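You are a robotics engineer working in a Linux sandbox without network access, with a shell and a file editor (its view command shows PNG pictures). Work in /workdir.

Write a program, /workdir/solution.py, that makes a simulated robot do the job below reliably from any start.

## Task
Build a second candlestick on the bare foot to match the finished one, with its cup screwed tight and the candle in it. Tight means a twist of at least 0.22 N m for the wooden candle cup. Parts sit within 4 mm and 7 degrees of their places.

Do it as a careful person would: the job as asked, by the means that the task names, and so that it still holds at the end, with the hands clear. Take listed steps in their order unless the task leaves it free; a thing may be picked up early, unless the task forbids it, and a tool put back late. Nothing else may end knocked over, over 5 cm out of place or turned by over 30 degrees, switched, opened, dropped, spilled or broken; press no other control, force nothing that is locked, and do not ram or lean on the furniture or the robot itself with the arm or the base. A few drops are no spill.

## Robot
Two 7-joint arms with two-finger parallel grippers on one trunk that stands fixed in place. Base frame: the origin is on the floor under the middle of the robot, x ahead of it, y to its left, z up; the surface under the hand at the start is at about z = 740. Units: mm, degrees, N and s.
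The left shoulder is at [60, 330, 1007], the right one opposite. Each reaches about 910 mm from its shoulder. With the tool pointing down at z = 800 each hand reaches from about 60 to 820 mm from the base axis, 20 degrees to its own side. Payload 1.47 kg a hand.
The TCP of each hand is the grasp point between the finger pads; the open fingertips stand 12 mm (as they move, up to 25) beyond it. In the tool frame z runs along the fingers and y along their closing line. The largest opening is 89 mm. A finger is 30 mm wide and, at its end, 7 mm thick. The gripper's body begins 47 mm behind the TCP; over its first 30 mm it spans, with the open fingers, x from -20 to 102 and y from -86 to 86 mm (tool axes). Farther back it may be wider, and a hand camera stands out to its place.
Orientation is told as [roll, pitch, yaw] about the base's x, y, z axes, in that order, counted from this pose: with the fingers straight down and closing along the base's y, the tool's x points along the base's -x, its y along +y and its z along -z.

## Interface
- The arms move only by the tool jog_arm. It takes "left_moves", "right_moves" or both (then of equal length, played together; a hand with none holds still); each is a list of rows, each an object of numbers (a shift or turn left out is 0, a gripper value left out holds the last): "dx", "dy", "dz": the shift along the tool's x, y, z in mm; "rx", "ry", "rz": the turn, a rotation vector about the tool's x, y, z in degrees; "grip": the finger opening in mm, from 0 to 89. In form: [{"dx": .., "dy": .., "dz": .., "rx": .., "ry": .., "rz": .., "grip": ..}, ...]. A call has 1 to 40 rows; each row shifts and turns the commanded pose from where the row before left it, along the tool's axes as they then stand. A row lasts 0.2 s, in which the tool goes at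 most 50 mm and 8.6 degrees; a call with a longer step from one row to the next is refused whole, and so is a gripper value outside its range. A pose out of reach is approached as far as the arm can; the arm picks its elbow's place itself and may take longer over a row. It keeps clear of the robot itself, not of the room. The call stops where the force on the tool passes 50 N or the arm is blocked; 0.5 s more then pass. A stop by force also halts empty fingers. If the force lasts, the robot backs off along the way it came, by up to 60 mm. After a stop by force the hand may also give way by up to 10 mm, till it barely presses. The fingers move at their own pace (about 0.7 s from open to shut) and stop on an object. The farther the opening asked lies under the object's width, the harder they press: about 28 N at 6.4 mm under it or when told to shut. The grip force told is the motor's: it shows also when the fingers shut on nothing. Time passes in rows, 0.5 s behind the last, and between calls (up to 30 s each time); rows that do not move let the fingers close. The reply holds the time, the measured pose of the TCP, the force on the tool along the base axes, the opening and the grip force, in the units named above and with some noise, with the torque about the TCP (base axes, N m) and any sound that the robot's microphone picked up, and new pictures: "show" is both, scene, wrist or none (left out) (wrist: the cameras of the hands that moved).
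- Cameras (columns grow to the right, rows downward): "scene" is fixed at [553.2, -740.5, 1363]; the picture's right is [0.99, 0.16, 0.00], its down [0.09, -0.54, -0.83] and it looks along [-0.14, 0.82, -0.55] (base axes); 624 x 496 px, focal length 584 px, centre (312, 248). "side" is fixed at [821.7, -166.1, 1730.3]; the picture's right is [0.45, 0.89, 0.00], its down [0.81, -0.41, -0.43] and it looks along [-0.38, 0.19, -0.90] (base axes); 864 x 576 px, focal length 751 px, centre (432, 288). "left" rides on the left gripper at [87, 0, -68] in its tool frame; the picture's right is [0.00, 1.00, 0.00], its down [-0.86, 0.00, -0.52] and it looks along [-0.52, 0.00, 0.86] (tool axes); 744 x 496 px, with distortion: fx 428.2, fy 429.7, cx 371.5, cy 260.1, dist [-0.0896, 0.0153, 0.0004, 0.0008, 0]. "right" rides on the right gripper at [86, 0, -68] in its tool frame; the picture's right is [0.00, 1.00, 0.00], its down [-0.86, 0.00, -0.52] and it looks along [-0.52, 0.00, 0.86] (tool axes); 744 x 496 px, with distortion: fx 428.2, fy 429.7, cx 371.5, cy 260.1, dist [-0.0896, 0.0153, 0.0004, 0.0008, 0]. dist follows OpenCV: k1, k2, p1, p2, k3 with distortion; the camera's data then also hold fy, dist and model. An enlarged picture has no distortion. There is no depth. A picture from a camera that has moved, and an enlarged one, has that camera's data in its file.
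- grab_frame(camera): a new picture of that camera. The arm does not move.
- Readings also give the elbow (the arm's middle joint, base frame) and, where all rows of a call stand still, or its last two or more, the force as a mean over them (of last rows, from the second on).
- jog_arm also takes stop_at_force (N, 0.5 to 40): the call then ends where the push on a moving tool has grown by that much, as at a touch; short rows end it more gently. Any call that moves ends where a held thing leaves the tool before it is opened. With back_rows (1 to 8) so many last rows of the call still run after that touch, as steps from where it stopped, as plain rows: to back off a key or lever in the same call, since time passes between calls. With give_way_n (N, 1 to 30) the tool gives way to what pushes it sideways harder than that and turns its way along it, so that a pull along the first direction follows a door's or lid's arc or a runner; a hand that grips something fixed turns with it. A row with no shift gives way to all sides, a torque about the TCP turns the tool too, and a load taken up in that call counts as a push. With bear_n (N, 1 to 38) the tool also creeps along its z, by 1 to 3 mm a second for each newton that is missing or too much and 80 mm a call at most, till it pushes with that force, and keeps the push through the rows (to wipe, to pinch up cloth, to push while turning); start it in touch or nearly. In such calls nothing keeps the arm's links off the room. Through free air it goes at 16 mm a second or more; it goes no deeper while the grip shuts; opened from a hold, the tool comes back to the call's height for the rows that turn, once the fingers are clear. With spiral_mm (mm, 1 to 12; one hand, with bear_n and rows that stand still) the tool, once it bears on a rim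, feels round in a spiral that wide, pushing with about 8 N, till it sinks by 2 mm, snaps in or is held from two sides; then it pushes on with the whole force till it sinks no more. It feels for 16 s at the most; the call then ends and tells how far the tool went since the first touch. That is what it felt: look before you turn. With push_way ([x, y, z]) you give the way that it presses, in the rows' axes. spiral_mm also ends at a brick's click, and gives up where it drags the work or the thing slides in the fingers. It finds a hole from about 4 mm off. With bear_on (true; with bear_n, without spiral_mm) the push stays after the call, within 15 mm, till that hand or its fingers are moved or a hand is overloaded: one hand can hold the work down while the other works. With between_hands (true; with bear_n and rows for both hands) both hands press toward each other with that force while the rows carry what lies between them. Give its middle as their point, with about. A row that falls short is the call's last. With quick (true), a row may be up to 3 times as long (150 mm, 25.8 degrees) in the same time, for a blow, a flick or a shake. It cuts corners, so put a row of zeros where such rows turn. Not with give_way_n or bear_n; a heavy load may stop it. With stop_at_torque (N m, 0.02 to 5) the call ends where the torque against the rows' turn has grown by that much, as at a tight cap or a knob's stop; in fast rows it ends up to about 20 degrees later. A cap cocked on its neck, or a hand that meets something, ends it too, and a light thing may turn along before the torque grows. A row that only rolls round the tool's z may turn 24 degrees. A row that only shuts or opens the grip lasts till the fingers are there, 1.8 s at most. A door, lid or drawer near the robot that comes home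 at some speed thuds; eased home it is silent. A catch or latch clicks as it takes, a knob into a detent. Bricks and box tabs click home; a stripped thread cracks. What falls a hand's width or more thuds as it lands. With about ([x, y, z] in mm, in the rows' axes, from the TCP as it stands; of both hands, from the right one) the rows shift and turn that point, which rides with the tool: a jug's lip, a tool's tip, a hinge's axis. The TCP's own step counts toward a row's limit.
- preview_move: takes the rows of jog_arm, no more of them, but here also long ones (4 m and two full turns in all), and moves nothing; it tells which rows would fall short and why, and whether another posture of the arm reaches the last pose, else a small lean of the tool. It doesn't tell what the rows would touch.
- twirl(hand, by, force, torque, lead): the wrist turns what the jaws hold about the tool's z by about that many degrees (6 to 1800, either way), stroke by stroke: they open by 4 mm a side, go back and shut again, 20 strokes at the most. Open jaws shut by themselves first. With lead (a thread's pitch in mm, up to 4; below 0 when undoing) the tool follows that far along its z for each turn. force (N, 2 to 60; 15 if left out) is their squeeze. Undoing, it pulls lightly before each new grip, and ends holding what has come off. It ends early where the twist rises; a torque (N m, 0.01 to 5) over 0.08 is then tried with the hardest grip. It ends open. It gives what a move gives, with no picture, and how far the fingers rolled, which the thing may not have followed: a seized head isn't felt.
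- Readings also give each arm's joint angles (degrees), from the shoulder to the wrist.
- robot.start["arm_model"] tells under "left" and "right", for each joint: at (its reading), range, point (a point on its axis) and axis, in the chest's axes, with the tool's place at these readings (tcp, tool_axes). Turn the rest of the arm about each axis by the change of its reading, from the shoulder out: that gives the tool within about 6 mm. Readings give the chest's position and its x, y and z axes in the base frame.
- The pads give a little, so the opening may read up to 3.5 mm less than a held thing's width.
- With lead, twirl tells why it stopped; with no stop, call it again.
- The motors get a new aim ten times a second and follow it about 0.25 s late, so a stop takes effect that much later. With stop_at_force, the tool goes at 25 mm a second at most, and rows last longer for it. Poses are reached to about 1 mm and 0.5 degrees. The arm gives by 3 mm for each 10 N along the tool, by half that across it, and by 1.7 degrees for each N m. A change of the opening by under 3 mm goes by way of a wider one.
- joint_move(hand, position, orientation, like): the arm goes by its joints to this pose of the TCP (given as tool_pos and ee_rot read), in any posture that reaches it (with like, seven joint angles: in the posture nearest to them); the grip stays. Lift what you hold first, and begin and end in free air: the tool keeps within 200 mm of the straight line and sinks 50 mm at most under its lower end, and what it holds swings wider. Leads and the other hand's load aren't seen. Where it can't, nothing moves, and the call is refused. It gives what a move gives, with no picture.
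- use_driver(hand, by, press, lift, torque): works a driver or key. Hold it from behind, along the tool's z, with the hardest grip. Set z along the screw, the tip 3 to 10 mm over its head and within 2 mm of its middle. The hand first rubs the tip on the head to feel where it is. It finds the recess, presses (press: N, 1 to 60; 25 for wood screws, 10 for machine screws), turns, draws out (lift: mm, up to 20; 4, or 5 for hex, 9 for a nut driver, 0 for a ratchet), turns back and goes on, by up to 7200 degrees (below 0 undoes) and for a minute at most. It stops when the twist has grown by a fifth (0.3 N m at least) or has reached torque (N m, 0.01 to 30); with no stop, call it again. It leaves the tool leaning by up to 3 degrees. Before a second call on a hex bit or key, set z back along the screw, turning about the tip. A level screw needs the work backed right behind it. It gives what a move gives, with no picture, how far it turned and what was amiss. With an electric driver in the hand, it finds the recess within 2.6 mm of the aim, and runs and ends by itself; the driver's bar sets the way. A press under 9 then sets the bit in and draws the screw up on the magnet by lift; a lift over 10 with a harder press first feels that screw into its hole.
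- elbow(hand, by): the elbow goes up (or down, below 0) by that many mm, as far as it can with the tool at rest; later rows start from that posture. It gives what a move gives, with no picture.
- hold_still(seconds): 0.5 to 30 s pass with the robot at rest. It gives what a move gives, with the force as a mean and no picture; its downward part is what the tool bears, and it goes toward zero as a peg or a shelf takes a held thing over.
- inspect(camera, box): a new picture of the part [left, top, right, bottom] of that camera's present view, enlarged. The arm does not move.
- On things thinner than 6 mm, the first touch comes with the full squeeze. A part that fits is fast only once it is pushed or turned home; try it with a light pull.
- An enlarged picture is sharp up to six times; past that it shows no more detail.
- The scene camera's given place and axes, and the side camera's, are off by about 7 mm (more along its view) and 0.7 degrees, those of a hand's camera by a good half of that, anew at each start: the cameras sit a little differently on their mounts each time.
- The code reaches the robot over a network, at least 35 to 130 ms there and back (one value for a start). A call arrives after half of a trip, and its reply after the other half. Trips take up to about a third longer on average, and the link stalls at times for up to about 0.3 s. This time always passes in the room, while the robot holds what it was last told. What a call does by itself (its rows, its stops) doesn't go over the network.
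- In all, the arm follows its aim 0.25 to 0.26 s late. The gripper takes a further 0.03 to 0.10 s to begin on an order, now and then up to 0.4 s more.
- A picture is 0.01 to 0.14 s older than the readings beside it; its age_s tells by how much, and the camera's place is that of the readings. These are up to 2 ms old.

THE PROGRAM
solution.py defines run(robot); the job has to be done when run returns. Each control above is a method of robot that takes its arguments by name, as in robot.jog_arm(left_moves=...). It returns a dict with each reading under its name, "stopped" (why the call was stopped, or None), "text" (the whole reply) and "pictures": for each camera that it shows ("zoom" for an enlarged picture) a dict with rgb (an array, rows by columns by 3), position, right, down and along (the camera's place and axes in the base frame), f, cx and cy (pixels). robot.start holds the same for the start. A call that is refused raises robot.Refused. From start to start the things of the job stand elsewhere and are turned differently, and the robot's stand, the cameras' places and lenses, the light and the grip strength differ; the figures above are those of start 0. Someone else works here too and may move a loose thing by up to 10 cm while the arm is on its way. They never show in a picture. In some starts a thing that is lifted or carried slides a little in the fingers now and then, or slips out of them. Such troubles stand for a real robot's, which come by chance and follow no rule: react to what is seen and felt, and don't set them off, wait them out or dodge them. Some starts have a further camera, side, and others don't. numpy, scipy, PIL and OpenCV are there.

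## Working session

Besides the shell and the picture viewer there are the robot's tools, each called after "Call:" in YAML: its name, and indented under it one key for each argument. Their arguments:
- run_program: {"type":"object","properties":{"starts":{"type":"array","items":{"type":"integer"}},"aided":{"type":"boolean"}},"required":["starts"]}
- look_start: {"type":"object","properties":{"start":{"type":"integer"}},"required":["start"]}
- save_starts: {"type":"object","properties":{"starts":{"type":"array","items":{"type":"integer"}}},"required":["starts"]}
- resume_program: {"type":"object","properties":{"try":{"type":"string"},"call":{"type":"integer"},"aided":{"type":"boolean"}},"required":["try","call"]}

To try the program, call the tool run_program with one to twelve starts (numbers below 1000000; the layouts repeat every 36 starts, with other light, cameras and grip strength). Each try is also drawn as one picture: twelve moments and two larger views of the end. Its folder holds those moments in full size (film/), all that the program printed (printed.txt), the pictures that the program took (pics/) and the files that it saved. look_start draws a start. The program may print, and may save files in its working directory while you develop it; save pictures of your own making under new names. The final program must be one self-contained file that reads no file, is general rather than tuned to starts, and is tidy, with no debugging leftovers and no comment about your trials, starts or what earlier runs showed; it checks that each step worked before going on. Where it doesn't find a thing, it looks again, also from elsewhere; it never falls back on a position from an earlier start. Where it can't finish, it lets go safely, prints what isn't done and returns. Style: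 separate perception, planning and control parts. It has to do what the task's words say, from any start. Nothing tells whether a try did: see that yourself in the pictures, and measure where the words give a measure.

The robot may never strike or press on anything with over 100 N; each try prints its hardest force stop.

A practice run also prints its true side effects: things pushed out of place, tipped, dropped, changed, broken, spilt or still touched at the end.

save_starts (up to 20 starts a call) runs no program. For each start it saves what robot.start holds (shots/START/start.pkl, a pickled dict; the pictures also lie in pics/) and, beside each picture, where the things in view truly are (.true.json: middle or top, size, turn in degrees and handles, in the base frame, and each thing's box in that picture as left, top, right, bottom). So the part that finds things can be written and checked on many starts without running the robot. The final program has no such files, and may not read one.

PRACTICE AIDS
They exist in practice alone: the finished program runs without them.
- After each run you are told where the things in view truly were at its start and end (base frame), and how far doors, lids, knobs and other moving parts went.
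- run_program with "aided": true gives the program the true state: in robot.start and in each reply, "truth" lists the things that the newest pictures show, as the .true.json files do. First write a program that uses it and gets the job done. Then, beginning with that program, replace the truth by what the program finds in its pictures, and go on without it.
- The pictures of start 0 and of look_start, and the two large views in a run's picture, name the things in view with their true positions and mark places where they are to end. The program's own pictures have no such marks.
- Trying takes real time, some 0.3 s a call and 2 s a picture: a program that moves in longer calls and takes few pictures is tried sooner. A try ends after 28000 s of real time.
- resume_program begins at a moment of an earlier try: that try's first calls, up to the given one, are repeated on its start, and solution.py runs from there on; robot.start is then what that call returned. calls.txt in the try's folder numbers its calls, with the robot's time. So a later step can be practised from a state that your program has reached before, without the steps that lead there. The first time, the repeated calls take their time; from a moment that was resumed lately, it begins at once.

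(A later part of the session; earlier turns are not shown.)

```bash
cd /workdir; ls; wc -l src/*.py; md5sum my/solution_031.py; cat mk.sh; cat ed.py
```

```text
__pycache__
dev.py
devlib.py
devtail.py
ed.py
ends.py
exp.py
exp2.py
exp3.py
exp4.py
mk.sh
montage.py
my
pics
replay.py
runs
shots
solution.py
src
start0
t_ba.py
t_cover.py
t_cover2.py
t_cup.py
t_dbg.py
t_edge.py
t_entry.py
t_fit.py
t_h2.py
t_h3.py
t_h4.py
t_hold.py
t_none.py
t_off.py
t_one.py
t_over.py
t_plan.py
t_prof.py
t_rect.py
t_ref.py
t_res.py
t_res2.py
t_res3.py
t_res4.py
t_right.py
t_ring.py
t_search.py
t_seat.py
t_slide.py
t_table.py
t_tone.py
t_view.py
t_why.py
t_why2.py
t_wick.py
tools_truth.py
x_drop.py
x_high.py
x_ref.py
x_refuse.py
x_tight.py
   53 src/a_head.py
  114 src/b_parts.py
  316 src/c_vision.py
  377 src/d_scene.py
  523 src/e_plan.py
  176 src/f_hand.py
  343 src/g_job.py
 1902 total
98942007ffe4cfdeb4c210f27f62711f  my/solution_031.py
#!/bin/bash
# mk.sh final | dev [extra.py]
cd /workdir; S="src/a_head.py src/b_parts.py src/c_vision.py src/d_scene.py src/e_plan.py src/f_hand.py src/g_job.py"
if [ "$1" = final ]; then cat $S > solution.py; else cat $S devtail.py $2 > solution.py; fi
python -m py_compile solution.py && (python -m pyflakes solution.py 2>/dev/null | grep -v "redefinition\|imported but" ; wc -l solution.py)
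def sub(p,a,b,n=1):
    p='/workdir/src/'+p+'.py'; s=open(p).read(); assert s.count(a)>=1,(p,a); open(p,'w').write(s.replace(a,b) if n==0 else s.replace(a,b,n))
def between(p,a,b,new):
    p='/workdir/src/'+p+'.py'; s=open(p).read(); i=s.index(a); j=s.index(b,i) if b else len(s); open(p,'w').write(s[:i]+new+s[j:])
```

```bash
cd /workdir; cat src/a_head.py src/b_parts.py src/c_vision.py
```

```text
"""Build a second candlestick on the bare foot, to match the finished one.

Perception fits the outlines of turned parts to pictures, planning chooses grasps and
collision-free postures, and control moves the hands and checks every step.
Lengths are in mm and forces in N; positions are in the base frame unless noted.
"""
import contextlib
import functools
import itertools
import math
from dataclasses import dataclass, field

import cv2
import numpy as np
from scipy import linalg, ndimage
from scipy.spatial.transform import Rotation

UP = np.array([0.0, 0.0, 1.0])
TOOL_DOWN = np.diag([-1.0, 1.0, -1.0])
TABLE_Z = 740.0
CAMERA_ON_HAND = np.array([86.5, 0.0, -68.0])
HANDS = ("left", "right")


class Setback(Exception):
    """A step did not go as planned; it is worth looking again and retrying."""


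class Refusal(Setback):
    """The robot would not carry out a call, and nothing has moved."""


class GiveUp(Exception):
    """The job cannot be finished."""


def unit(vector):
    return vector / np.maximum(np.linalg.norm(vector, axis=-1, keepdims=True), 1e-12)


def turn(rotation_vector):
    return Rotation.from_rotvec(rotation_vector).as_matrix()


def angle_between(a, b):
    return math.degrees(math.acos(np.clip(unit(a) @ unit(b), -1.0, 1.0)))


def tool_rotation(heading, lean):
    """Tool axes for fingers that lean towards a heading, with the camera below them."""
    return Rotation.from_euler("ZY", [heading, -lean], degrees=True).as_matrix() @ TOOL_DOWN


# --------------------------------------------------------------------------------------
# The things of the job
# --------------------------------------------------------------------------------------

class Shape:
    """A turned part, given by its profile: (radius, height) from the bottom round to the top.

    The pads close on its width with their lowest corner at pad_height; roughness is how far
    its outline strays from the profile; tilts are those at which it can lie when it has fallen.
    """

    CELL = 0.5

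    def __init__(self, name, looks, profile, width=0.0, pad_height=0.0, roughness=0.15, tilts=()):
        self.name, self.looks, self.width, self.pad_height = name, looks, width, pad_height
        self.roughness, self.tilts = roughness, tilts
        self.profile = np.array(profile, float)
        self.radius, self.height = self.profile.max(0)
        wide = self.profile[self.profile[:, 0] >= self.radius - 1.0, 1]
        self.band = wide.min(), wide.max()
        sides = np.roll(self.profile, -1, 0) - self.profile
        self.normals = unit(sides[:, ::-1] * [1.0, -1.0])
        section = np.zeros((int(self.height / self.CELL) + 2, int(self.radius / self.CELL) + 2), np.uint8)
        cv2.fillPoly(section, [np.round(self.profile / self.CELL).astype(np.int32)], 1)
        self.section = ndimage.binary_erosion(np.hstack([section[:, :1], section]))[:, 1:]

    def fallen_ways(self):
        """(tilt, heading) of the ways in which it may lie."""
        return [(tilt, heading) for tilt in self.tilts
                for heading in range(0, 1 if tilt == 180 else 360 if 180 in self.tilts else 180, 15)]

    def contains(self, points):
        """Which points, given in the part's own frame, lie inside its material."""
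        rows = np.round(points[..., 2] / self.CELL).astype(int)
        columns = np.round(np.hypot(points[..., 0], points[..., 1]) / self.CELL).astype(int)
        return self.section[np.clip(rows, 0, len(self.section) - 1),
                            np.minimum(columns, self.section.shape[1] - 1)]


def arc(middle, radii, first, last, count):
    angles = np.radians(np.linspace(first, last, count))
    return [tuple(point) for point in middle + radii * np.c_[np.cos(angles), np.sin(angles)]]


def twist_profile(length):
    return [(BORE, 0), (20.3, 0), (20.3, 3), (19.8, 3.5), (19.8, length - 3.5), (20.3, length - 3), (20.3, length),
            (BORE, length)]


@dataclass(frozen=True)
class Looks:
    """How much lighter, redder and bluer than the table a thing is, and how clear its edges."""
    lighter: tuple = (-9.0, 9.0)
    redder: tuple = (-9.0, 9.0)
    bluer: tuple = (-9.0, 9.0)
    least_merit: float = 0.55


WOOD = Looks(lighter=(-9.0, -0.33), redder=(-0.02, 0.4), bluer=(-9.0, 0.04))
GREEN = Looks(redder=(-9.0, -0.12))
PINK = Looks(redder=(0.18, 9.0), bluer=(0.04, 9.0))
PALE = Looks(lighter=(-0.46, 9.0), redder=(-0.15, 0.26), least_merit=0.45)
WREATHED = Looks(lighter=(-9.0, -0.6), bluer=(-9.0, 0.0), least_merit=0.3)
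METAL = Looks(bluer=(0.03, 9.0), least_merit=0.2)

DISC_TOP, BOSS_TOP, BOSS_RADIUS, ROD_TOP, ROD_RADIUS = 14.0, 30.0, 29.0, 199.5, 4.0
RING_MIDDLE, CUP_FLOOR, BORE = 40.0, 19.0, 4.6
DISC_PROFILE = [(0, 0), (58, 0), (60, 3), (60, 10), (57, DISC_TOP)]

FOOT = Shape("foot", WOOD, DISC_PROFILE + [
    (BOSS_RADIUS, DISC_TOP), (BOSS_RADIUS, 28), (27, BOSS_TOP), (ROD_RADIUS, BOSS_TOP),
    (ROD_RADIUS, 198), (2.7, ROD_TOP), (0, ROD_TOP)], 2 * ROD_RADIUS, 40.0)
RING = Shape("ring", GREEN, arc((40.5, 8.5), (8.5, 8.5), -90, 240, 12), 17.0, 2.5, roughness=1.2)
BELL = Shape("bell", WOOD, [(BORE, 0), (27, 0), (27, 9.5), (25, 11.3), (21, 13.3), (18.7, 16.5), (17.7, 20),
                            (BORE, 20)], 52.0, 1.0, tilts=(90, 180))
LONG_TWIST = Shape("long twist", WOOD, twist_profile(62), 40.0, 20.0, roughness=0.4, tilts=(90,))
BEAD = Shape("bead", PALE, [(BORE, 0), *arc((0, 13), (25.7, 16.6), -51.5, 51.5, 11), (BORE, 26)], 50.0, 2.5,
             tilts=(90,))
SHORT_TWIST = Shape("short twist", WOOD, twist_profile(38), 40.0, 4.0, roughness=0.4, tilts=(90,))
COLLAR = Shape("collar", PINK, [(BORE, 0), (23, 0), (24.5, 1.5), (24.5, 10.5), (23, 12), (BORE, 12)], 48.0, 1.0,
               tilts=(90,))
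CUP = Shape("cup", WOOD, [(0, 0), (14.5, 0), (14.5, 2), (11.5, 8), (23.5, 12), (27.5, 16), (27.5, 31),
                          (26.5, 32), (23.5, 32), (23.5, CUP_FLOOR), (0, CUP_FLOOR)], 55.0, 10.0,
            tilts=(47, 90, 180))
CANDLE = Shape("candle", PALE, [(0, 0), (20.7, 0), (22.5, 1.8), (22.5, 73), (21, 75), (0, 75)], 45.0, 35.0,
               tilts=(90, 180))
TIN = Shape("tin", METAL, [(0, 0), (54, 0), (54, 118), (0, 118)], roughness=0.6)

COLUMN = (BELL, LONG_TWIST, BEAD, SHORT_TWIST, COLLAR, CUP)
PARTS = (RING, *COLUMN, CANDLE)
SEATS = dict(zip(COLUMN, itertools.accumulate((part.height for part in COLUMN), initial=BOSS_TOP)))
SEATS.update({RING: DISC_TOP, CANDLE: SEATS[CUP] + CUP_FLOOR})

# The cup first rests on its thread. The finger inside the ring stops on the boss, and the ring
# drifts towards the fingers as it drops from there.
LANDINGS = {**SEATS, CUP: SEATS[CUP] + 5.0, RING: BOSS_TOP - 4.0}
RING_DRIFT = 2.0


def candlestick(name, parts):
    """The foot with the given parts of its column on it, as one shape."""
    profile = [tuple(point) for point in FOOT.profile if point[0] > BORE]
    for part in parts:
        if part is not RING:
            profile += [(r, z + SEATS[part]) for r, z in part.profile if r > BORE]
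    top = profile[-1][1]
    rod = [(ROD_RADIUS, top), *FOOT.profile[-3:]] if top < ROD_TOP else [(0, top)]
    hold = (BELL.width, BOSS_TOP + 4.0) if BELL in parts else (FOOT.width, FOOT.pad_height)
    return Shape(name, WREATHED, [(0, 0), *profile, *rod], *hold, roughness=0.25)


FINISHED = candlestick("finished candlestick", PARTS)


# --------------------------------------------------------------------------------------
# Perception: outlines in single pictures
# --------------------------------------------------------------------------------------

@dataclass(frozen=True)
class Pose:
    """Where a turned part is: the middle of its underside and the way its axis points."""
    base: np.ndarray
    axis: np.ndarray = field(default_factory=UP.copy)

    @classmethod
    def resting(cls, shape, spot, tilt=0.0, heading=0.0):
        """A part on the table with its middle over a spot and its axis tilted to a heading."""
        tilt, heading = math.radians(tilt), math.radians(heading)
        axis = np.array([math.sin(tilt) * math.cos(heading), math.sin(tilt) * math.sin(heading), math.cos(tilt)])
        lowest = np.min(shape.profile @ [-math.sin(tilt), math.cos(tilt)])
        return cls(np.r_[spot[:2] - axis[:2] * shape.height / 2.0, TABLE_Z - lowest], axis)

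    def frame(self, eye):
        """The part's own axes, with x turned towards the eye."""
        side = unit(np.cross(self.axis, eye - self.base + 1e-6))
        return np.column_stack([np.cross(side, self.axis), side, self.axis])

    def middle(self, shape):
        return self.base + self.axis * shape.height / 2.0

    def reversed(self, shape):
        return Pose(self.base + self.axis * shape.height, -self.axis)


def hidden_by(shape, pose, points, eye):
    """Which points the part hides from the eye."""
    frame = pose.frame(eye)
    local, rays = (points - pose.base) @ frame, unit(eye - points) @ frame
    flat = np.maximum(np.sum(rays[:, :2] ** 2, 1), 1e-9)
    nearest = -np.sum(local[:, :2] * rays[:, :2], 1) / flat
    spare = shape.radius ** 2 - np.sum((local[:, :2] + nearest[:, None] * rays[:, :2]) ** 2, 1)
    half = np.sqrt(np.maximum(spare, 0.0) / flat)
    ends = (np.array([0.0, shape.height]) - local[:, 2:]) / np.where(rays[:, 2:], rays[:, 2:], 1e-9)
    first = np.maximum.reduce([nearest - half, ends.min(1), np.full(len(points), 0.5)])
    last = np.minimum(nearest + half, ends.max(1))
    distances = first[:, None] + (last - first)[:, None] * np.linspace(0.0, 1.0, 28) ** 2
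    inside = shape.contains(local[:, None] + distances[..., None] * rays[:, None])
    return (last > first) & inside.any(1)


@dataclass
class Outline:
    """Points on the edges that a part shows, with the edges' run and the surface's normal."""
    points: np.ndarray
    tangents: np.ndarray
    normals: np.ndarray
    is_limb: np.ndarray

    @classmethod
    def of(cls, shape, pose, eye, spacing):
        frame = pose.frame(eye)
        distance, _, height = (eye - pose.base) @ frame
        rows, travelled = [], 0.5

        def add(radius, z, angles, run, normal, is_limb):
            radial = np.c_[np.cos(angles), np.sin(angles), 0.0 * angles]
            tangents = np.cross(UP, radial) if run is None else run[0] * radial + run[1] * UP
            rows.append(np.c_[np.reshape(radius, (-1, 1)) * radial + np.reshape(z, (-1, 1)) * UP, tangents,
                              normal[0] * radial + normal[1] * UP, np.broadcast_to(is_limb, len(angles))])

        for index, (radius, z) in enumerate(shape.profile):
            before, after = shape.normals[index - 1], shape.normals[index]
            if radius > 0 and before[0] * after[1] > before[1] * after[0]:
                count = int(2.0 * math.pi * radius / spacing) + 4
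                angles = (np.arange(count) + 0.37 * index) * 2.0 * math.pi / count
                faces = [n[0] * (distance * np.cos(angles) - radius) + n[1] * (height - z) > 0
                         for n in (before, after)]
                limb = faces[0] != faces[1]
                keep = limb | (faces[0] & faces[1] & (before @ after < 0.5))
                add(radius, z, angles[keep], None, before + after, limb[keep])
            run = shape.profile[(index + 1) % len(shape.profile)] - (radius, z)
            if after[0] > 0.05:
                cosine = (radius - after[1] * (height - z) / after[0]) / max(distance, 1e-6)
                length = np.linalg.norm(run) * distance / math.hypot(distance, height - z)
                count, travelled = divmod(travelled + length / spacing, 1.0)
                count = int(count)
                if abs(cosine) < 1.0 and count:
                    shares = np.tile((np.arange(count) + 0.5) / count, 2)
                    add(radius + shares * run[0], z + shares * run[1],
                        np.repeat([math.acos(cosine), -math.acos(cosine)], count), unit(run), after, True)
        rows = np.vstack(rows)
        outline = cls(pose.base + rows[:, :3] @ frame.T, rows[:, 3:6] @ frame.T, rows[:, 6:9] @ frame.T,
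                      rows[:, 9] > 0)
        return outline.where(~hidden_by(shape, pose, outline.points, eye))

    def where(self, keep):
        return Outline(self.points[keep], self.tangents[keep], self.normals[keep], self.is_limb[keep])


class Picture:
    """One camera frame: where points appear in it, and what is seen there."""

    def __init__(self, camera, data, mounts):
        self.camera, self.mounts = camera, mounts
        self.given_position = np.array(data["position"], float)
        self.given_axes = Rotation.from_matrix(
            np.column_stack([data["right"], data["down"], data["along"]])).as_matrix()
        self.focal = np.array([data["f"], data.get("fy", data["f"])], float)
        self.centre = np.array([data["cx"], data["cy"]], float)
        self.distortion = np.array(data.get("dist", np.zeros(5)), float)
        self.colours = np.asarray(data["rgb"], np.float32)
        self.usable = np.zeros(self.colours.shape[:2], np.uint8)
        self.usable[3:-3, 3:-3] = 1

    @property
    def eye(self):
        return self.given_position + self.given_axes @ self.mounts[self.camera][:3]

    @property
    def axes(self):
        return self.given_axes @ turn(self.mounts[self.camera][3:])

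    def project(self, points):
        local = (points - self.eye) @ self.axes
        flat = np.clip(local[..., :2] / np.maximum(local[..., 2:], 1.0), -1.4, 1.4)
        k1, k2, p1, p2, k3 = self.distortion
        x, y = flat[..., 0], flat[..., 1]
        r2 = x * x + y * y
        gain = 1.0 + r2 * (k1 + r2 * (k2 + r2 * k3))
        return self.centre + self.focal * np.stack([x * gain + 2 * p1 * x * y + p2 * (r2 + 2 * x * x),
                                                    y * gain + 2 * p2 * x * y + p1 * (r2 + 2 * y * y)], -1)

    def pixels_per_mm(self, point):
        return self.focal[0] / max((point - self.eye) @ self.axes[:, 2], 20.0)

    def cover(self, points, margin=0):
        """Leaves the convex hull of the points out of all measurements."""
        hull = cv2.convexHull(np.round(self.project(points)).astype(np.int32))
        cv2.fillConvexPoly(self.usable, hull, 0)
        cv2.polylines(self.usable, [hull], True, 0, 2 * margin + 1)

    def ride_on(self, position, rotation, opening):
        """Ties the camera to the pose of its hand, and leaves out the fingers."""
        self.given_position = position + rotation @ CAMERA_ON_HAND
        half, tip = opening / 2.0, fingertip(opening)
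        for side in (-1.0, 1.0):
            pad = [(x, half + y, tip - z) for x in (-15, 15) for y, z in ((0, 0), (7, 0), (0, 38), (9, 38))]
            link = [(x, half + y, tip - z) for x in (-12, 12)
                    for y, z in ((0, 30), (10, 16), (22, 36), (45, 62), (0, 62))]
            for corners in (pad, link):
                self.cover(position + (np.array(corners) * [1.0, side, 1.0]) @ rotation.T,
                           6 if self.mounts[self.camera].any() else 20)

    def shows(self, pixels):
        columns, rows = np.moveaxis(np.round(pixels).astype(int), -1, 0)
        return self.usable[np.clip(rows, 0, self.usable.shape[0] - 1),
                           np.clip(columns, 0, self.usable.shape[1] - 1)] > 0

    def sample(self, image, pixels):
        flat = pixels.reshape(len(pixels), -1, 2).astype(np.float32)
        values = cv2.remap(image, flat, None, cv2.INTER_LINEAR, borderMode=cv2.BORDER_REPLICATE)
        return values.reshape(*pixels.shape[:-1], -1)

    def greenness(self):
        red, green, blue = np.moveaxis(cv2.GaussianBlur(self.colours, (0, 0), 0.7), -1, 0)
        return (green - red) / (red + green + blue + 20.0)

    def edge_map(self):
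        """For each pixel and each of eight directions, how clearly an edge runs across it."""
        smooth = cv2.GaussianBlur(self.colours, (0, 0), 0.8)
        gain = 1.0 / (0.25 * cv2.blur(smooth.mean(2), (7, 7)) + 9.0)
        right, down = (cv2.Sobel(smooth, cv2.CV_32F, *order) for order in ((1, 0), (0, 1)))
        slopes = np.stack([np.linalg.norm(math.cos(angle) * right + math.sin(angle) * down, axis=2)
                           for angle in np.arange(8) * math.pi / 8.0], -1)
        return np.tanh(np.maximum(slopes - 1.3 * np.roll(slopes, 4, 2), 0.0) * gain[..., None]).astype(np.float16)

    def edges(self, shape, pose, others=(), density=40, floor=TABLE_Z):
        """The visible outline, its pixels and the outward directions across it."""
        scale = self.pixels_per_mm(pose.middle(shape))
        outline = Outline.of(shape, pose, self.eye, max(2.0 / scale, 6.3 * min(shape.radius, 35.0) / density))
        keep = outline.points[:, 2] > floor + 2.0
        for other, its_pose in others:
            keep &= ~hidden_by(other, its_pose, outline.points, self.eye)
        outline = outline.where(keep)
        pixels = self.project(outline.points)
        along = unit(self.project(outline.points + 0.1 * outline.tangents) - pixels)
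        across = along[:, ::-1] * [1.0, -1.0]
        outward = np.sum((self.project(outline.points + 0.1 * outline.normals) - pixels) * across, 1)
        across *= np.where(outward < 0, -1.0, 1.0)[:, None]
        keep = self.shows(pixels)
        return outline.where(keep), pixels[keep], across[keep], keep.mean() if len(keep) else 0.0

    def edge_strength(self, shape, pixels, across, offsets, blur):
        """How much of an edge lies at each offset across the outline; 1 is a clear one."""
        along = across[:, ::-1] * [1.0, -1.0]
        step = offsets[1] - offsets[0]
        margin = int(3.0 * blur / step) + 1
        wide = np.arange(-margin, len(offsets) + margin) * step + offsets[0]
        grid = (pixels[:, None, None] + wide[:, None, None] * across[:, None, None]
                + np.linspace(-2.0, 2.0, 5)[:, None] * blur * along[:, None, None])
        values = self.sample(self.greenness if shape.looks is GREEN else self.colours, grid).mean(2)
        slope = ndimage.gaussian_filter1d(values, blur / step, 1, order=1) * (math.hypot(blur, 0.9) / step)
        if shape.looks is GREEN:
            strength = np.maximum(-slope[..., 0], 0.0) / 0.015
        else:
            strength = np.linalg.norm(slope, axis=2) / (0.04 * values.mean((1, 2))[:, None] + 1.5)
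        return strength[:, margin:-margin]


@dataclass
class Fit:
    """A part's pose as one picture shows it."""
    pose: Pose
    support: float
    visible: float
    point: np.ndarray = None
    covariance: np.ndarray = None


def fit_outline(picture, shape, pose, slides, swings=(), others=()):
    """Moves a part until its outline lies on the picture's edges.

    Slides are shifts and swings rotation vectors, each as long as it is likely to be needed.
    """
    slides, swings = np.reshape(slides, (-1, 3)), np.reshape(swings, (-1, 3))
    count, start = len(slides), pose
    scale = picture.pixels_per_mm(pose.middle(shape))
    blur = max(0.7, 0.7 * shape.roughness * scale)
    noise = math.hypot(0.3, shape.roughness * scale)
    total = np.zeros(count + len(swings) + 1)
    for share in (1.0, 0.3, 0.0, 0.0, 0.0):
        outline, pixels, across, visible = picture.edges(shape, pose, others, 110,
                                                         TABLE_Z + pose.base[2] - start.base[2])
        if len(pixels) < 12:
            return Fit(start, 0.0, 0.0)
        pivot = outline.points.mean(0)
        moves = [*slides, *(np.cross(swing, outline.points - pivot) for swing in swings)]
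        jacobian = np.column_stack([np.sum((picture.project(outline.points + 0.05 * move) - pixels) * across, 1)
                                    * 20.0 for move in moves] + [0.5 * noise * outline.is_limb])
        pixels = pixels + (total[-1] * jacobian[:, -1:]) * across
        reach = 5.0 * noise + 2.5 * share * np.linalg.norm(jacobian, axis=1).max()
        offsets = np.arange(-reach, reach + 0.25, max(0.25, blur / 3.0))
        strength = picture.edge_strength(shape, pixels, across, offsets, blur)
        if share:
            step = share * np.r_[best_shift(share * jacobian[:, :-1], offsets, strength), 0.0]
        else:
            found, clear = nearest_edges(offsets, strength, reach)
            step = np.zeros(len(total))
            for _ in range(4):
                trust = 0.3 * clear / (noise + (found - jacobian @ step) ** 2 / (2.0 * noise)) ** 2
                normal, pull = (jacobian.T * trust) @ jacobian, (jacobian.T * trust) @ found
                caution = np.r_[np.full(count, 0.05), np.ones(len(total) - count)]
                step = np.linalg.solve(normal + np.diag(caution), pull - caution * total)
        total += step
        spin = turn(step[count:-1] @ swings)
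        pose = Pose(pivot + step[:count] @ slides + spin @ (pose.base - pivot), spin @ pose.axis)
    support = np.mean(clear * (np.abs(found - jacobian @ step) < 2.5 * noise))
    covariance = slides.T @ np.linalg.inv(normal + np.diag(caution))[:count, :count] @ slides
    return Fit(pose, float(support), visible, pivot + step[:count] @ slides, covariance)


def held_pose(picture, shape, expected, across):
    """The pose of a part in the fingers, which close across it; it may have slid down or swung."""
    middle = expected.middle(shape)

    def fit(drop, swing, plays):
        axis = turn(swing * across) @ expected.axis
        result = Fit(Pose(middle - drop * UP - axis * shape.height / 2.0, axis), 0.0, 0.0)
        for play in plays:
            slides = [play * np.cross(across, UP), play * UP, 0.5 * across]
            result = fit_outline(picture, shape, result.pose, slides, [0.025 * play * across])
        return result

    def merit(trial):
        sideways = np.linalg.norm((trial.pose.middle(shape) - middle)[:2])
        return trial.support - 0.006 * sideways - 0.002 * angle_between(trial.pose.axis, expected.axis)

    best = fit(0.0, 0.0, [1.0])
    if best.support < 0.93:
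        drops = np.arange(0.0, min(0.8 * shape.height, 36.0), 7.0)
        slid = max((fit(*start, [3.0, 1.5]) for start in itertools.product(drops, (-0.14, 0.0, 0.14))), key=merit)
        best = slid if merit(slid) > merit(best) + 0.04 else best
    if best.support < 0.6:
        return expected
    if np.linalg.norm(best.pose.base - expected.base) > 4.5 or angle_between(best.pose.axis, expected.axis) > 4.0:
        return best.pose
    return Pose((best.pose.base + expected.base) / 2.0, expected.axis)


def best_shift(jacobian, offsets, strength):
    """The step, tried on a grid, by which the outline meets the most edges."""
    _, sizes, ways = np.linalg.svd(jacobian, full_matrices=False)
    pitch = offsets[1] - offsets[0]
    wanted = 2.5 * sizes / math.sqrt(len(jacobian)) / pitch
    coarseness = 2.0
    while np.prod(2 * np.round(wanted / coarseness) + 1) > 3000:
        coarseness *= 1.2
    ranges = [np.linspace(-2.5, 2.5, 2 * n + 1) if n else [0.0]
              for n in np.round(wanted / coarseness).astype(int)]
    trials = np.stack(np.meshgrid(*ranges), -1).reshape(-1, len(ranges)) @ ways
    met = ndimage.gaussian_filter1d(np.tanh(strength), 0.5 * coarseness, 1)
    index = np.clip(np.round((trials @ jacobian.T - offsets[0]) / pitch).astype(int), 0, len(offsets) - 1)
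    merit = met[np.arange(len(jacobian)), index].mean(1)
    return trials[np.argmax(merit * (1.0 - 0.01 * np.sum(trials ** 2, 1)))]


def nearest_edges(offsets, strength, reach):
    """For each line across the outline, where its likeliest edge is and how clear."""
    before, peak, after = strength[:, :-2], strength[:, 1:-1], strength[:, 2:]
    merit = np.where((peak > before) & (peak >= after), np.sqrt(np.minimum(peak, 4.0)), 0.0)
    merit *= np.exp(-2.0 * (offsets[1:-1] / reach) ** 2)
    rows, best = np.arange(len(strength)), merit.argmax(1)
    before, peak, after = before[rows, best], peak[rows, best], after[rows, best]
    between = np.clip(0.5 * (after - before) / np.maximum(2.0 * peak - before - after, 1e-6), -0.5, 0.5)
    clear = np.clip((peak - 0.2) / 0.6, 0.0, 1.0) * (merit[rows, best] > 0)
    return offsets[1:-1][best] + between * (offsets[1] - offsets[0]), clear
```

```bash
cd /workdir; cat src/d_scene.py
```

```text
# --------------------------------------------------------------------------------------
# Perception: the table and what is on it
# --------------------------------------------------------------------------------------

class Adjustment:
    """Finds the cameras' mounting errors and the things' places together, by least squares."""

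    def __init__(self, cameras):
        self.columns = {camera: 6 * index + np.arange(6) for index, camera in enumerate(cameras)}
        self.spreads = np.concatenate([np.array([4.0, 4.0, 10.0, 0.008, 0.008, 0.008])
                                       * (0.6 if camera in HANDS else 1.0) for camera in cameras])
        self.guesses = np.zeros(len(self.spreads))
        self.mounts = {camera: np.zeros(6) for camera in cameras}
        self.equations = []
        self.solve()

    def add_place(self, position, spread):
        """Adds the two unknowns of a place on the table, and returns their columns."""
        self.guesses = np.r_[self.guesses, position[:2]]
        self.spreads = np.r_[self.spreads, spread, spread]
        self.values = np.r_[self.values, position[:2]]
        self.covariance = linalg.block_diag(self.covariance, np.eye(2) * spread ** 2)
        return len(self.spreads) - 2 + np.arange(2)

    def tie(self, place, other, spread):
        """Notes that two places are likely the same."""
        self.equations.append((np.r_[place, other], np.hstack([np.eye(2), -np.eye(2)]) / spread, np.zeros(2)))

    def slopes(self, picture, point):
        """How a point moves in the camera's frame with its place and the camera's mount."""
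        local = (point - picture.eye) @ picture.axes
        return local, np.hstack([picture.given_axes.T[:, :2], -np.eye(3), np.cross(np.eye(3), local)])

    def doubt(self, picture, place, point, least):
        """Three shifts, each as long as the point is likely to seem out of place that way."""
        columns = np.r_[place, self.columns[picture.camera]]
        slopes = picture.given_axes @ self.slopes(picture, point)[1]
        sizes, ways = np.linalg.eigh(slopes @ self.covariance[np.ix_(columns, columns)] @ slopes.T)
        return (ways * np.sqrt(sizes + least ** 2)).T

    def add_sighting(self, picture, place, offset, fit):
        """Notes where a picture shows the point that lies at an offset from a place."""
        local, slopes = self.slopes(picture, fit.point)
        distance = np.linalg.norm(local)
        covariance = (picture.axes.T @ fit.covariance @ picture.axes + np.outer(local, local) * 0.008 ** 2
                      + np.eye(3) * (0.15 ** 2 + (0.0004 * distance) ** 2))
        weights = np.linalg.inv(np.linalg.cholesky(covariance)) * fit.support
        known = picture.given_axes.T @ (offset - picture.given_position)
        self.equations.append((np.r_[place, self.columns[picture.camera]], weights @ slopes,
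                               weights @ (local - known)))

    def solve(self):
        """Solves again and again, each time trusting the equations that fit badly less."""
        trust = np.ones(len(self.equations))
        for _ in range(10):
            normal, pull = np.diag(self.spreads ** -2.0), self.guesses / self.spreads ** 2
            for weight, (columns, rows, values) in zip(trust, self.equations):
                normal[np.ix_(columns, columns)] += weight * rows.T @ rows
                pull[columns] += weight * rows.T @ values
            self.covariance = np.linalg.inv(normal)
            self.values = self.covariance @ pull
            trust = [1.0 / (1.0 + np.sum((rows @ self.values[columns] - values) ** 2) / 4.0)
                     for columns, rows, values in self.equations]
        for camera, columns in self.columns.items():
            self.mounts[camera] = self.values[columns]


class Search:
    """Finds things on the table in a set of pictures taken from above."""

    PITCH = 3.0
    CORNER = np.array([120.0, -660.0])
    CELLS = (360, 440)

    def __init__(self, pictures):
        self.pictures = pictures
        self.grid = self.CORNER + self.PITCH * np.moveaxis(np.indices(self.CELLS), 0, -1)
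        self.middle = np.linalg.norm(self.grid - (580.0, 0.0), axis=2) < 260.0
        self.table_tones = []
        tones, edginess = self.seen_from_above()
        bare = (np.ptp(tones, axis=2) < 0.17) & (np.abs(tones.mean(2)) < 0.5) & (edginess < 0.45)
        self.table = self.table_corners(bare)
        on_table = np.zeros(self.CELLS, np.uint8)
        cv2.fillConvexPoly(on_table, np.round((self.table - self.CORNER) / self.PITCH).astype(np.int32)[:, ::-1], 1)
        tones[on_table == 0] = np.median(tones[bare & self.middle], 0)
        coded = np.clip(200.0 + 100.0 * tones, 0, 255).astype(np.uint8)
        difference = coded - cv2.medianBlur(coded, 61).astype(float)
        oddness = np.tanh(np.hypot(difference.mean(2) / 25.0, np.ptp(difference, axis=2) / 7.0))
        self.oddness = (0.25 + 0.75 * oddness) * edginess * ndimage.binary_erosion(on_table, iterations=6)

    def seen_from_above(self):
        """Maps of the table's plane: its tones against the table's own, and how full of edges it is."""
        points = np.dstack([self.grid, np.full(self.CELLS, TABLE_Z + 3.0)])
        layers, edges = [], 0.0
        for picture in self.pictures:
            pixels = picture.project(points)
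            tones, shown = np.log(picture.sample(picture.colours, pixels) + 4.0), picture.shows(pixels)
            known = tones[shown & self.middle] if (shown & self.middle).any() else tones.reshape(-1, 3)
            self.table_tones.append(np.median(known[known.sum(1) >= np.median(known.sum(1))], 0))
            layers.append(np.where(shown[..., None], tones - self.table_tones[-1], np.inf))
            strongest = cv2.dilate(picture.edge_map.max(2).astype(np.float32), np.ones((3, 3)))
            edges = edges + picture.sample(strongest, pixels)[..., 0] * shown
        counts = np.isfinite(layers).sum(0, keepdims=True)
        tones = np.take_along_axis(np.sort(layers, 0), counts // 2, 0)[0]
        tones[counts[0] == 0] = -3.0
        return tones, edges / (counts[0, ..., 0] + 0.5)

    def table_corners(self, bare):
        """The rectangle round the largest stretch of bare table, leaving out what juts from it."""
        labels, _ = ndimage.label(ndimage.binary_opening(bare, iterations=4))
        top = labels == np.argmax(np.bincount(labels[self.middle], weights=labels[self.middle] > 0))
        top = ndimage.binary_opening(ndimage.binary_fill_holes(top), iterations=16)
        middle, sizes, angle = cv2.minAreaRect(self.grid[top].astype(np.float32))
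        return cv2.boxPoints((middle, tuple(np.add(sizes, 4.0 * self.PITCH)), angle))

    def spots(self, shape, count, taken):
        """The likeliest spots for a thing of this size, away from those already taken."""
        reach = int(shape.radius / self.PITCH)
        disc = cv2.getStructuringElement(cv2.MORPH_ELLIPSE, (2 * reach + 1,) * 2).astype(float)
        oddness = self.oddness.copy()
        for other, pose in taken:
            oddness[np.linalg.norm(self.grid - pose.middle(other)[:2], axis=2) < other.radius + 10.0] = 0.0
        merit = cv2.filter2D(oddness, -1, disc / disc.sum())
        for _ in range(count):
            cell = np.unravel_index(np.argmax(merit), self.CELLS)
            if merit[cell] > 0.05:
                yield self.grid[cell]
            merit[np.linalg.norm(self.grid - self.grid[cell], axis=2) < max(shape.radius, 35.0)] = 0.0

    def match(self, shape, pose, play, others=()):
        """Slides a pose over the table to where the edges fit best; gives it with its merit."""
        steps = np.arange(-20.0, 21.0, 1.25)
        shifts = np.stack(np.meshgrid(steps, steps, indexing="ij"), -1)
        merits, weights = 0.0, 0.4
        for picture in self.pictures:
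            if not picture.shows(picture.project(pose.base)):
                continue
            outline, pixels, across, visible = picture.edges(shape, pose, others)
            if visible < 0.5:
                continue
            slopes = np.stack([picture.project(outline.points + way) - pixels for way in np.eye(3)[:2]])
            moved = np.round(pixels + np.tensordot(shifts, slopes, 1)).astype(int)
            moved = np.clip(moved, 0, np.array(picture.usable.shape[::-1]) - 1)
            way = np.round(np.arctan2(across[:, 1], across[:, 0]) * 8.0 / math.pi).astype(int) % 8
            merit = picture.edge_map[moved[..., 1], moved[..., 0], way].mean(-1, dtype=np.float32)
            weight = visible * min(1.0, picture.pixels_per_mm(pose.base) / 0.8) ** 2
            merit = ndimage.maximum_filter(merit, 2 * round(play / 1.25) + 1)
            merits, weights = merits + weight * ndimage.gaussian_filter(merit, play / 2.5), weights + weight
        merits = merits / weights + np.zeros(shifts.shape[:2])
        best = np.unravel_index(np.argmax(merits), merits.shape)
        return Pose(pose.base + np.r_[shifts[best], 0.0], pose.axis), merits[best]

    def sees(self, shape, pose, others):
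        """Whether the part is clearly in just this pose."""
        seen, merit = self.match(shape, pose, 2.5, others)
        return (merit > shape.looks.least_merit + 0.1 and np.linalg.norm(seen.base - pose.base) < 5.0
                and self.has_colour(shape, seen))

    def tone(self, shape, pose):
        """How much lighter, redder and bluer than the table the thing is, as logarithms."""
        angles = np.arange(12) * math.pi / 6.0
        circle = np.c_[np.cos(angles), np.sin(angles), 0.0 * angles] @ pose.frame(np.zeros(3)).T
        points = pose.base + circle * 0.75 * shape.radius + pose.axis * np.average(shape.band, weights=(1, 3))
        tones = []
        for picture, table_tone in zip(self.pictures, self.table_tones):
            pixels = picture.project(points)
            tones += list((np.log(picture.sample(picture.colours, pixels) + 4.0) - table_tone)[picture.shows(pixels)])
        red, green, blue = np.array(tones or [np.zeros(3)]).T
        return np.median([(red + green + blue) / 3.0, red - green, blue - green], 1)

    def has_colour(self, shape, pose):
        ranges = shape.looks.lighter, shape.looks.redder, shape.looks.bluer
        return all(low <= value <= high for value, (low, high) in zip(self.tone(shape, pose), ranges))

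    def wick_evidence(self, pose):
        """Above zero where the candle's top shows the spot of a wick, below where it is plain."""
        top, evidence = pose.reversed(CANDLE).base, 0.0
        steps = np.array([step for step in itertools.product(range(-7, 8), repeat=2) if math.hypot(*step) < 7.5])
        plane = np.c_[steps, np.ones(len(steps))]
        for picture in self.pictures:
            facing = unit(picture.eye - top) @ pose.axis
            pixels = picture.project(top + steps @ pose.frame(picture.eye)[:, :2].T)
            if facing > 0.3 and picture.shows(pixels).all():
                tones = np.log(picture.sample(cv2.GaussianBlur(picture.colours, (0, 0), 0.6), pixels).mean(1) + 4.0)
                contrast = np.abs(tones - plane @ np.linalg.lstsq(plane, tones, rcond=None)[0]).max()
                evidence += facing ** 2 * min(contrast / 0.045 - 1.0, 1.0)
        return evidence

    def find(self, shapes, known, play, may_lie=False, dropped=None):
        """Poses for as many of the shapes as can be found beside the known (shape, pose).

        Large things are looked for first. A part that may have been dropped, or is not clearly
        seen standing, is looked for in more spots, and lying as well.
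        """
        found = {}
        small = [shape for shape in shapes if shape.radius < 35.0]
        for group in filter(None, [[shape] for shape in shapes if shape not in small] + [small]):
            present = [*known, *found.items()]
            trials = []
            for spot, shape in itertools.product(self.spots(group[0], len(group) + 3, present), group):
                trials += self.trials(shape, spot, [(0.0, 0.0)], play)
            chosen = self.choose(trials, present)
            doubtful = [shape for shape in group
                        if shape is dropped or chosen.get(shape, (0.0,))[0] < shape.looks.least_merit + 0.22]
            settled = present + [(shape, pose) for shape, (_, pose) in chosen.items() if shape not in doubtful]
            for rank, spot in enumerate(self.spots(group[0], len(doubtful) + 8, settled)):
                for shape in doubtful:
                    fallen = shape.fallen_ways() if may_lie and rank < len(doubtful) + 2 else []
                    trials += self.trials(shape, spot, [(0.0, 0.0), *fallen], play)
            found.update({shape: pose for shape, (_, pose) in self.choose(trials, present).items()})
        return found

    def trials(self, shape, spot, ways, play):
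        """(merit, shape, pose) for those ways (tilt, heading) to rest near a spot that fit."""
        matches = [self.match(shape, Pose.resting(shape, spot, *way), play) for way in ways]
        return [(merit, shape, pose) for pose, merit in matches
                if merit > shape.looks.least_merit and self.has_colour(shape, pose)]

    @staticmethod
    def choose(trials, present):
        """The best trial for each shape, no two things in one place."""
        chosen, present = {}, list(present)
        for merit, shape, pose in sorted(trials, key=lambda trial: -trial[0]):
            if shape not in chosen and all(np.linalg.norm((pose.middle(shape) - its_pose.middle(other))[:2])
                                           > max(shape.radius, other.radius) + 5.0 for other, its_pose in present):
                chosen[shape] = merit, pose
                present.append((shape, pose))
        return chosen


@dataclass
class Thing:
    """Something that rests on the table; its place is that of its middle."""
    shape: Shape
    place: np.ndarray
    tilt: float = 0.0
    heading: float = 0.0


class Scene:
    """What is known of the table and the things on it, kept up to date from pictures."""

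    def __init__(self, cameras):
        self.adjustment = Adjustment(cameras)
        self.things = {}
        self.built = []
        self.stick, self.stick_is_lost = FOOT, False
        self.table = None

    def pose(self, name):
        thing = self.things[name]
        return Pose.resting(thing.shape, self.adjustment.values[thing.place], thing.tilt, thing.heading)

    def seat(self, part):
        return Pose(self.pose(FOOT.name).base + SEATS[part] * UP)

    def solids(self, without=()):
        """(shape, pose) of all that stands on the table."""
        solids = [(thing.shape, self.pose(name)) for name, thing in self.things.items() if name not in without]
        return solids + [(RING, self.seat(RING))] * (RING in self.built and RING.name not in without)

    def put(self, shape, pose, spread=4.0):
        """Notes a thing at a new place, or at its old one after it may have been nudged."""
        old, middle = self.things.get(shape.name), pose.middle(shape)
        place = self.adjustment.add_place(middle, 4.0)
        if old and np.linalg.norm(self.adjustment.values[old.place] - middle[:2]) < 2.0 * spread:
            self.adjustment.tie(place, old.place, spread)
        tilt = min((0.0, *shape.tilts), key=lambda tilt: abs(tilt - angle_between(pose.axis, UP)))
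        self.things[shape.name] = Thing(shape, place, tilt, math.degrees(math.atan2(pose.axis[1], pose.axis[0])))
        self.adjustment.solve()

    @contextlib.contextmanager
    def supposing(self, name, shift):
        """Lets a thing stand shifted for the time being."""
        known = self.adjustment.values.copy()
        self.adjustment.values[self.things[name].place] += shift[:2]
        yield
        self.adjustment.values = known

    def add_to_stick(self, part):
        self.built.append(part)
        self.things.pop(part.name, None)
        self.stick = self.things[FOOT.name].shape = candlestick(FOOT.name, self.built)

    def sight(self, picture, name, least_visible=0.3, in_front=()):
        """Fits a thing where it is expected, and notes the sighting if it is a good one."""
        thing, pose = self.things[name], self.pose(name)
        slides = self.adjustment.doubt(picture, thing.place, pose.middle(thing.shape), 0.7)
        swings = [0.06 * UP] * (thing.tilt % 180.0 > 0)
        fit = fit_outline(picture, thing.shape, pose, slides, swings, [*self.solids([name]), *in_front])
        if fit.support > 0.5 and fit.visible > least_visible:
            offset = fit.point - fit.pose.middle(thing.shape) + pose.middle(thing.shape)[2] * UP
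            self.adjustment.add_sighting(picture, thing.place, offset, fit)
            if swings:
                thing.heading = math.degrees(math.atan2(fit.pose.axis[1], fit.pose.axis[0]))
        return fit

    def first_survey(self, pictures):
        """Finds everything, adjusts the cameras by it, and then does so again more closely."""
        for play in (6.0, 2.5):
            search = Search(pictures)
            self.adjustment.equations.clear()
            self.things.clear()
            self.note(search.find([FOOT, FINISHED, TIN, *PARTS], [], play), pictures)
        self.table = search.table

    def survey(self, pictures, held, dropped):
        """Finds the stick and the loose parts anew; a dropped part may have landed on its seat."""
        search = Search(pictures)
        for part in PARTS:
            self.things.pop(part.name, None)
        found = search.find([self.stick], self.solids([FOOT.name, RING.name]), 2.5)
        self.stick_is_lost = not found
        self.note(found, pictures)
        loose = [part for part in PARTS if part not in (held, *self.built)]
        found = search.find(loose, self.solids(), 2.5, may_lie=True, dropped=dropped)
        self.note(found, pictures)
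        if CANDLE in found:
            pose = self.pose(CANDLE.name)
            self.put(CANDLE, max(pose, pose.reversed(CANDLE), key=search.wick_evidence), 0.3)
        if dropped in loose and dropped not in found and search.sees(dropped, self.seat(dropped), self.solids()):
            self.add_to_stick(dropped)

    def missing(self, held):
        """The things of the job whose places are not known."""
        return [shape for shape in (FOOT, FINISHED, *PARTS) if shape not in (held, *self.built)
                and (shape.name not in self.things or (shape is FOOT and self.stick_is_lost))]

    def note(self, found, pictures):
        for shape, pose in found.items():
            self.put(shape, pose)
        for picture, shape in itertools.product(pictures, found):
            if shape is not TIN and picture.shows(picture.project(self.pose(shape.name).base)):
                self.sight(picture, shape.name)
        self.adjustment.solve()

    def posts(self, without=()):
        """Upright posts (x, y, radius, bottom, top) that cover the things and the wall behind them."""
        if FOOT.name not in self.things or FINISHED.name not in self.things:
            return [(650.0, 0.0, 520.0, TABLE_Z, TABLE_Z + FINISHED.height + 8.0)]
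        posts = []
        for name, thing in self.things.items():
            shape, middle = thing.shape, self.pose(name).middle(thing.shape)
            if name == FOOT.name and self.stick_is_lost:
                sizes = [(160.0, shape.height)]
            elif name in without:
                sizes = []
            elif name in (FOOT.name, FINISHED.name):
                column = shape.profile[shape.profile[:, 0] > BORE, 1].max()
                sizes = [(shape.radius, BOSS_TOP if shape is not FOOT else DISC_TOP), (BOSS_RADIUS, column),
                         (ROD_RADIUS, shape.height + 4.0 * (column > ROD_TOP))]
            elif thing.tilt % 180.0:
                sizes = [(math.hypot(shape.radius, shape.height / 2.0), 2.0 * shape.radius)]
            else:
                sizes = [(shape.radius, shape.height)]
            posts += [(*middle[:2], radius, TABLE_Z, TABLE_Z + top) for radius, top in sizes]
        sides = (self.table + np.roll(self.table, 1, 0)) / 2.0
        outward = unit(sides - self.table.mean(0))
        back = np.argmin(np.sum((sides - self.pose(FINISHED.name).base[:2]) * outward, 1))
        return posts + [(*(sides[back] + 5015.0 * outward[back]), 5000.0, 0.0, 3000.0)]

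    def likely_posts(self):
        """Posts that cover the places to which someone may have moved things since the last look."""
        tallest = CANDLE if TIN.name in self.things else TIN
        posts = [(650.0, 0.0, 520.0, TABLE_Z, TABLE_Z + tallest.height)]
        if FOOT.name in self.things:
            posts.append((*self.pose(FOOT.name).base[:2], 130.0, TABLE_Z, TABLE_Z + self.stick.height))
        return posts

    def room_at(self, spots, without):
        """How far each spot is from the table's edge and from the things on it."""
        room = np.array([cv2.pointPolygonTest(self.table, tuple(spot), True) for spot in spots.tolist()])
        for x, y, radius, _, _ in self.posts(without):
            room = np.minimum(room, np.linalg.norm(spots - (x, y), axis=1) - radius)
        return room
```

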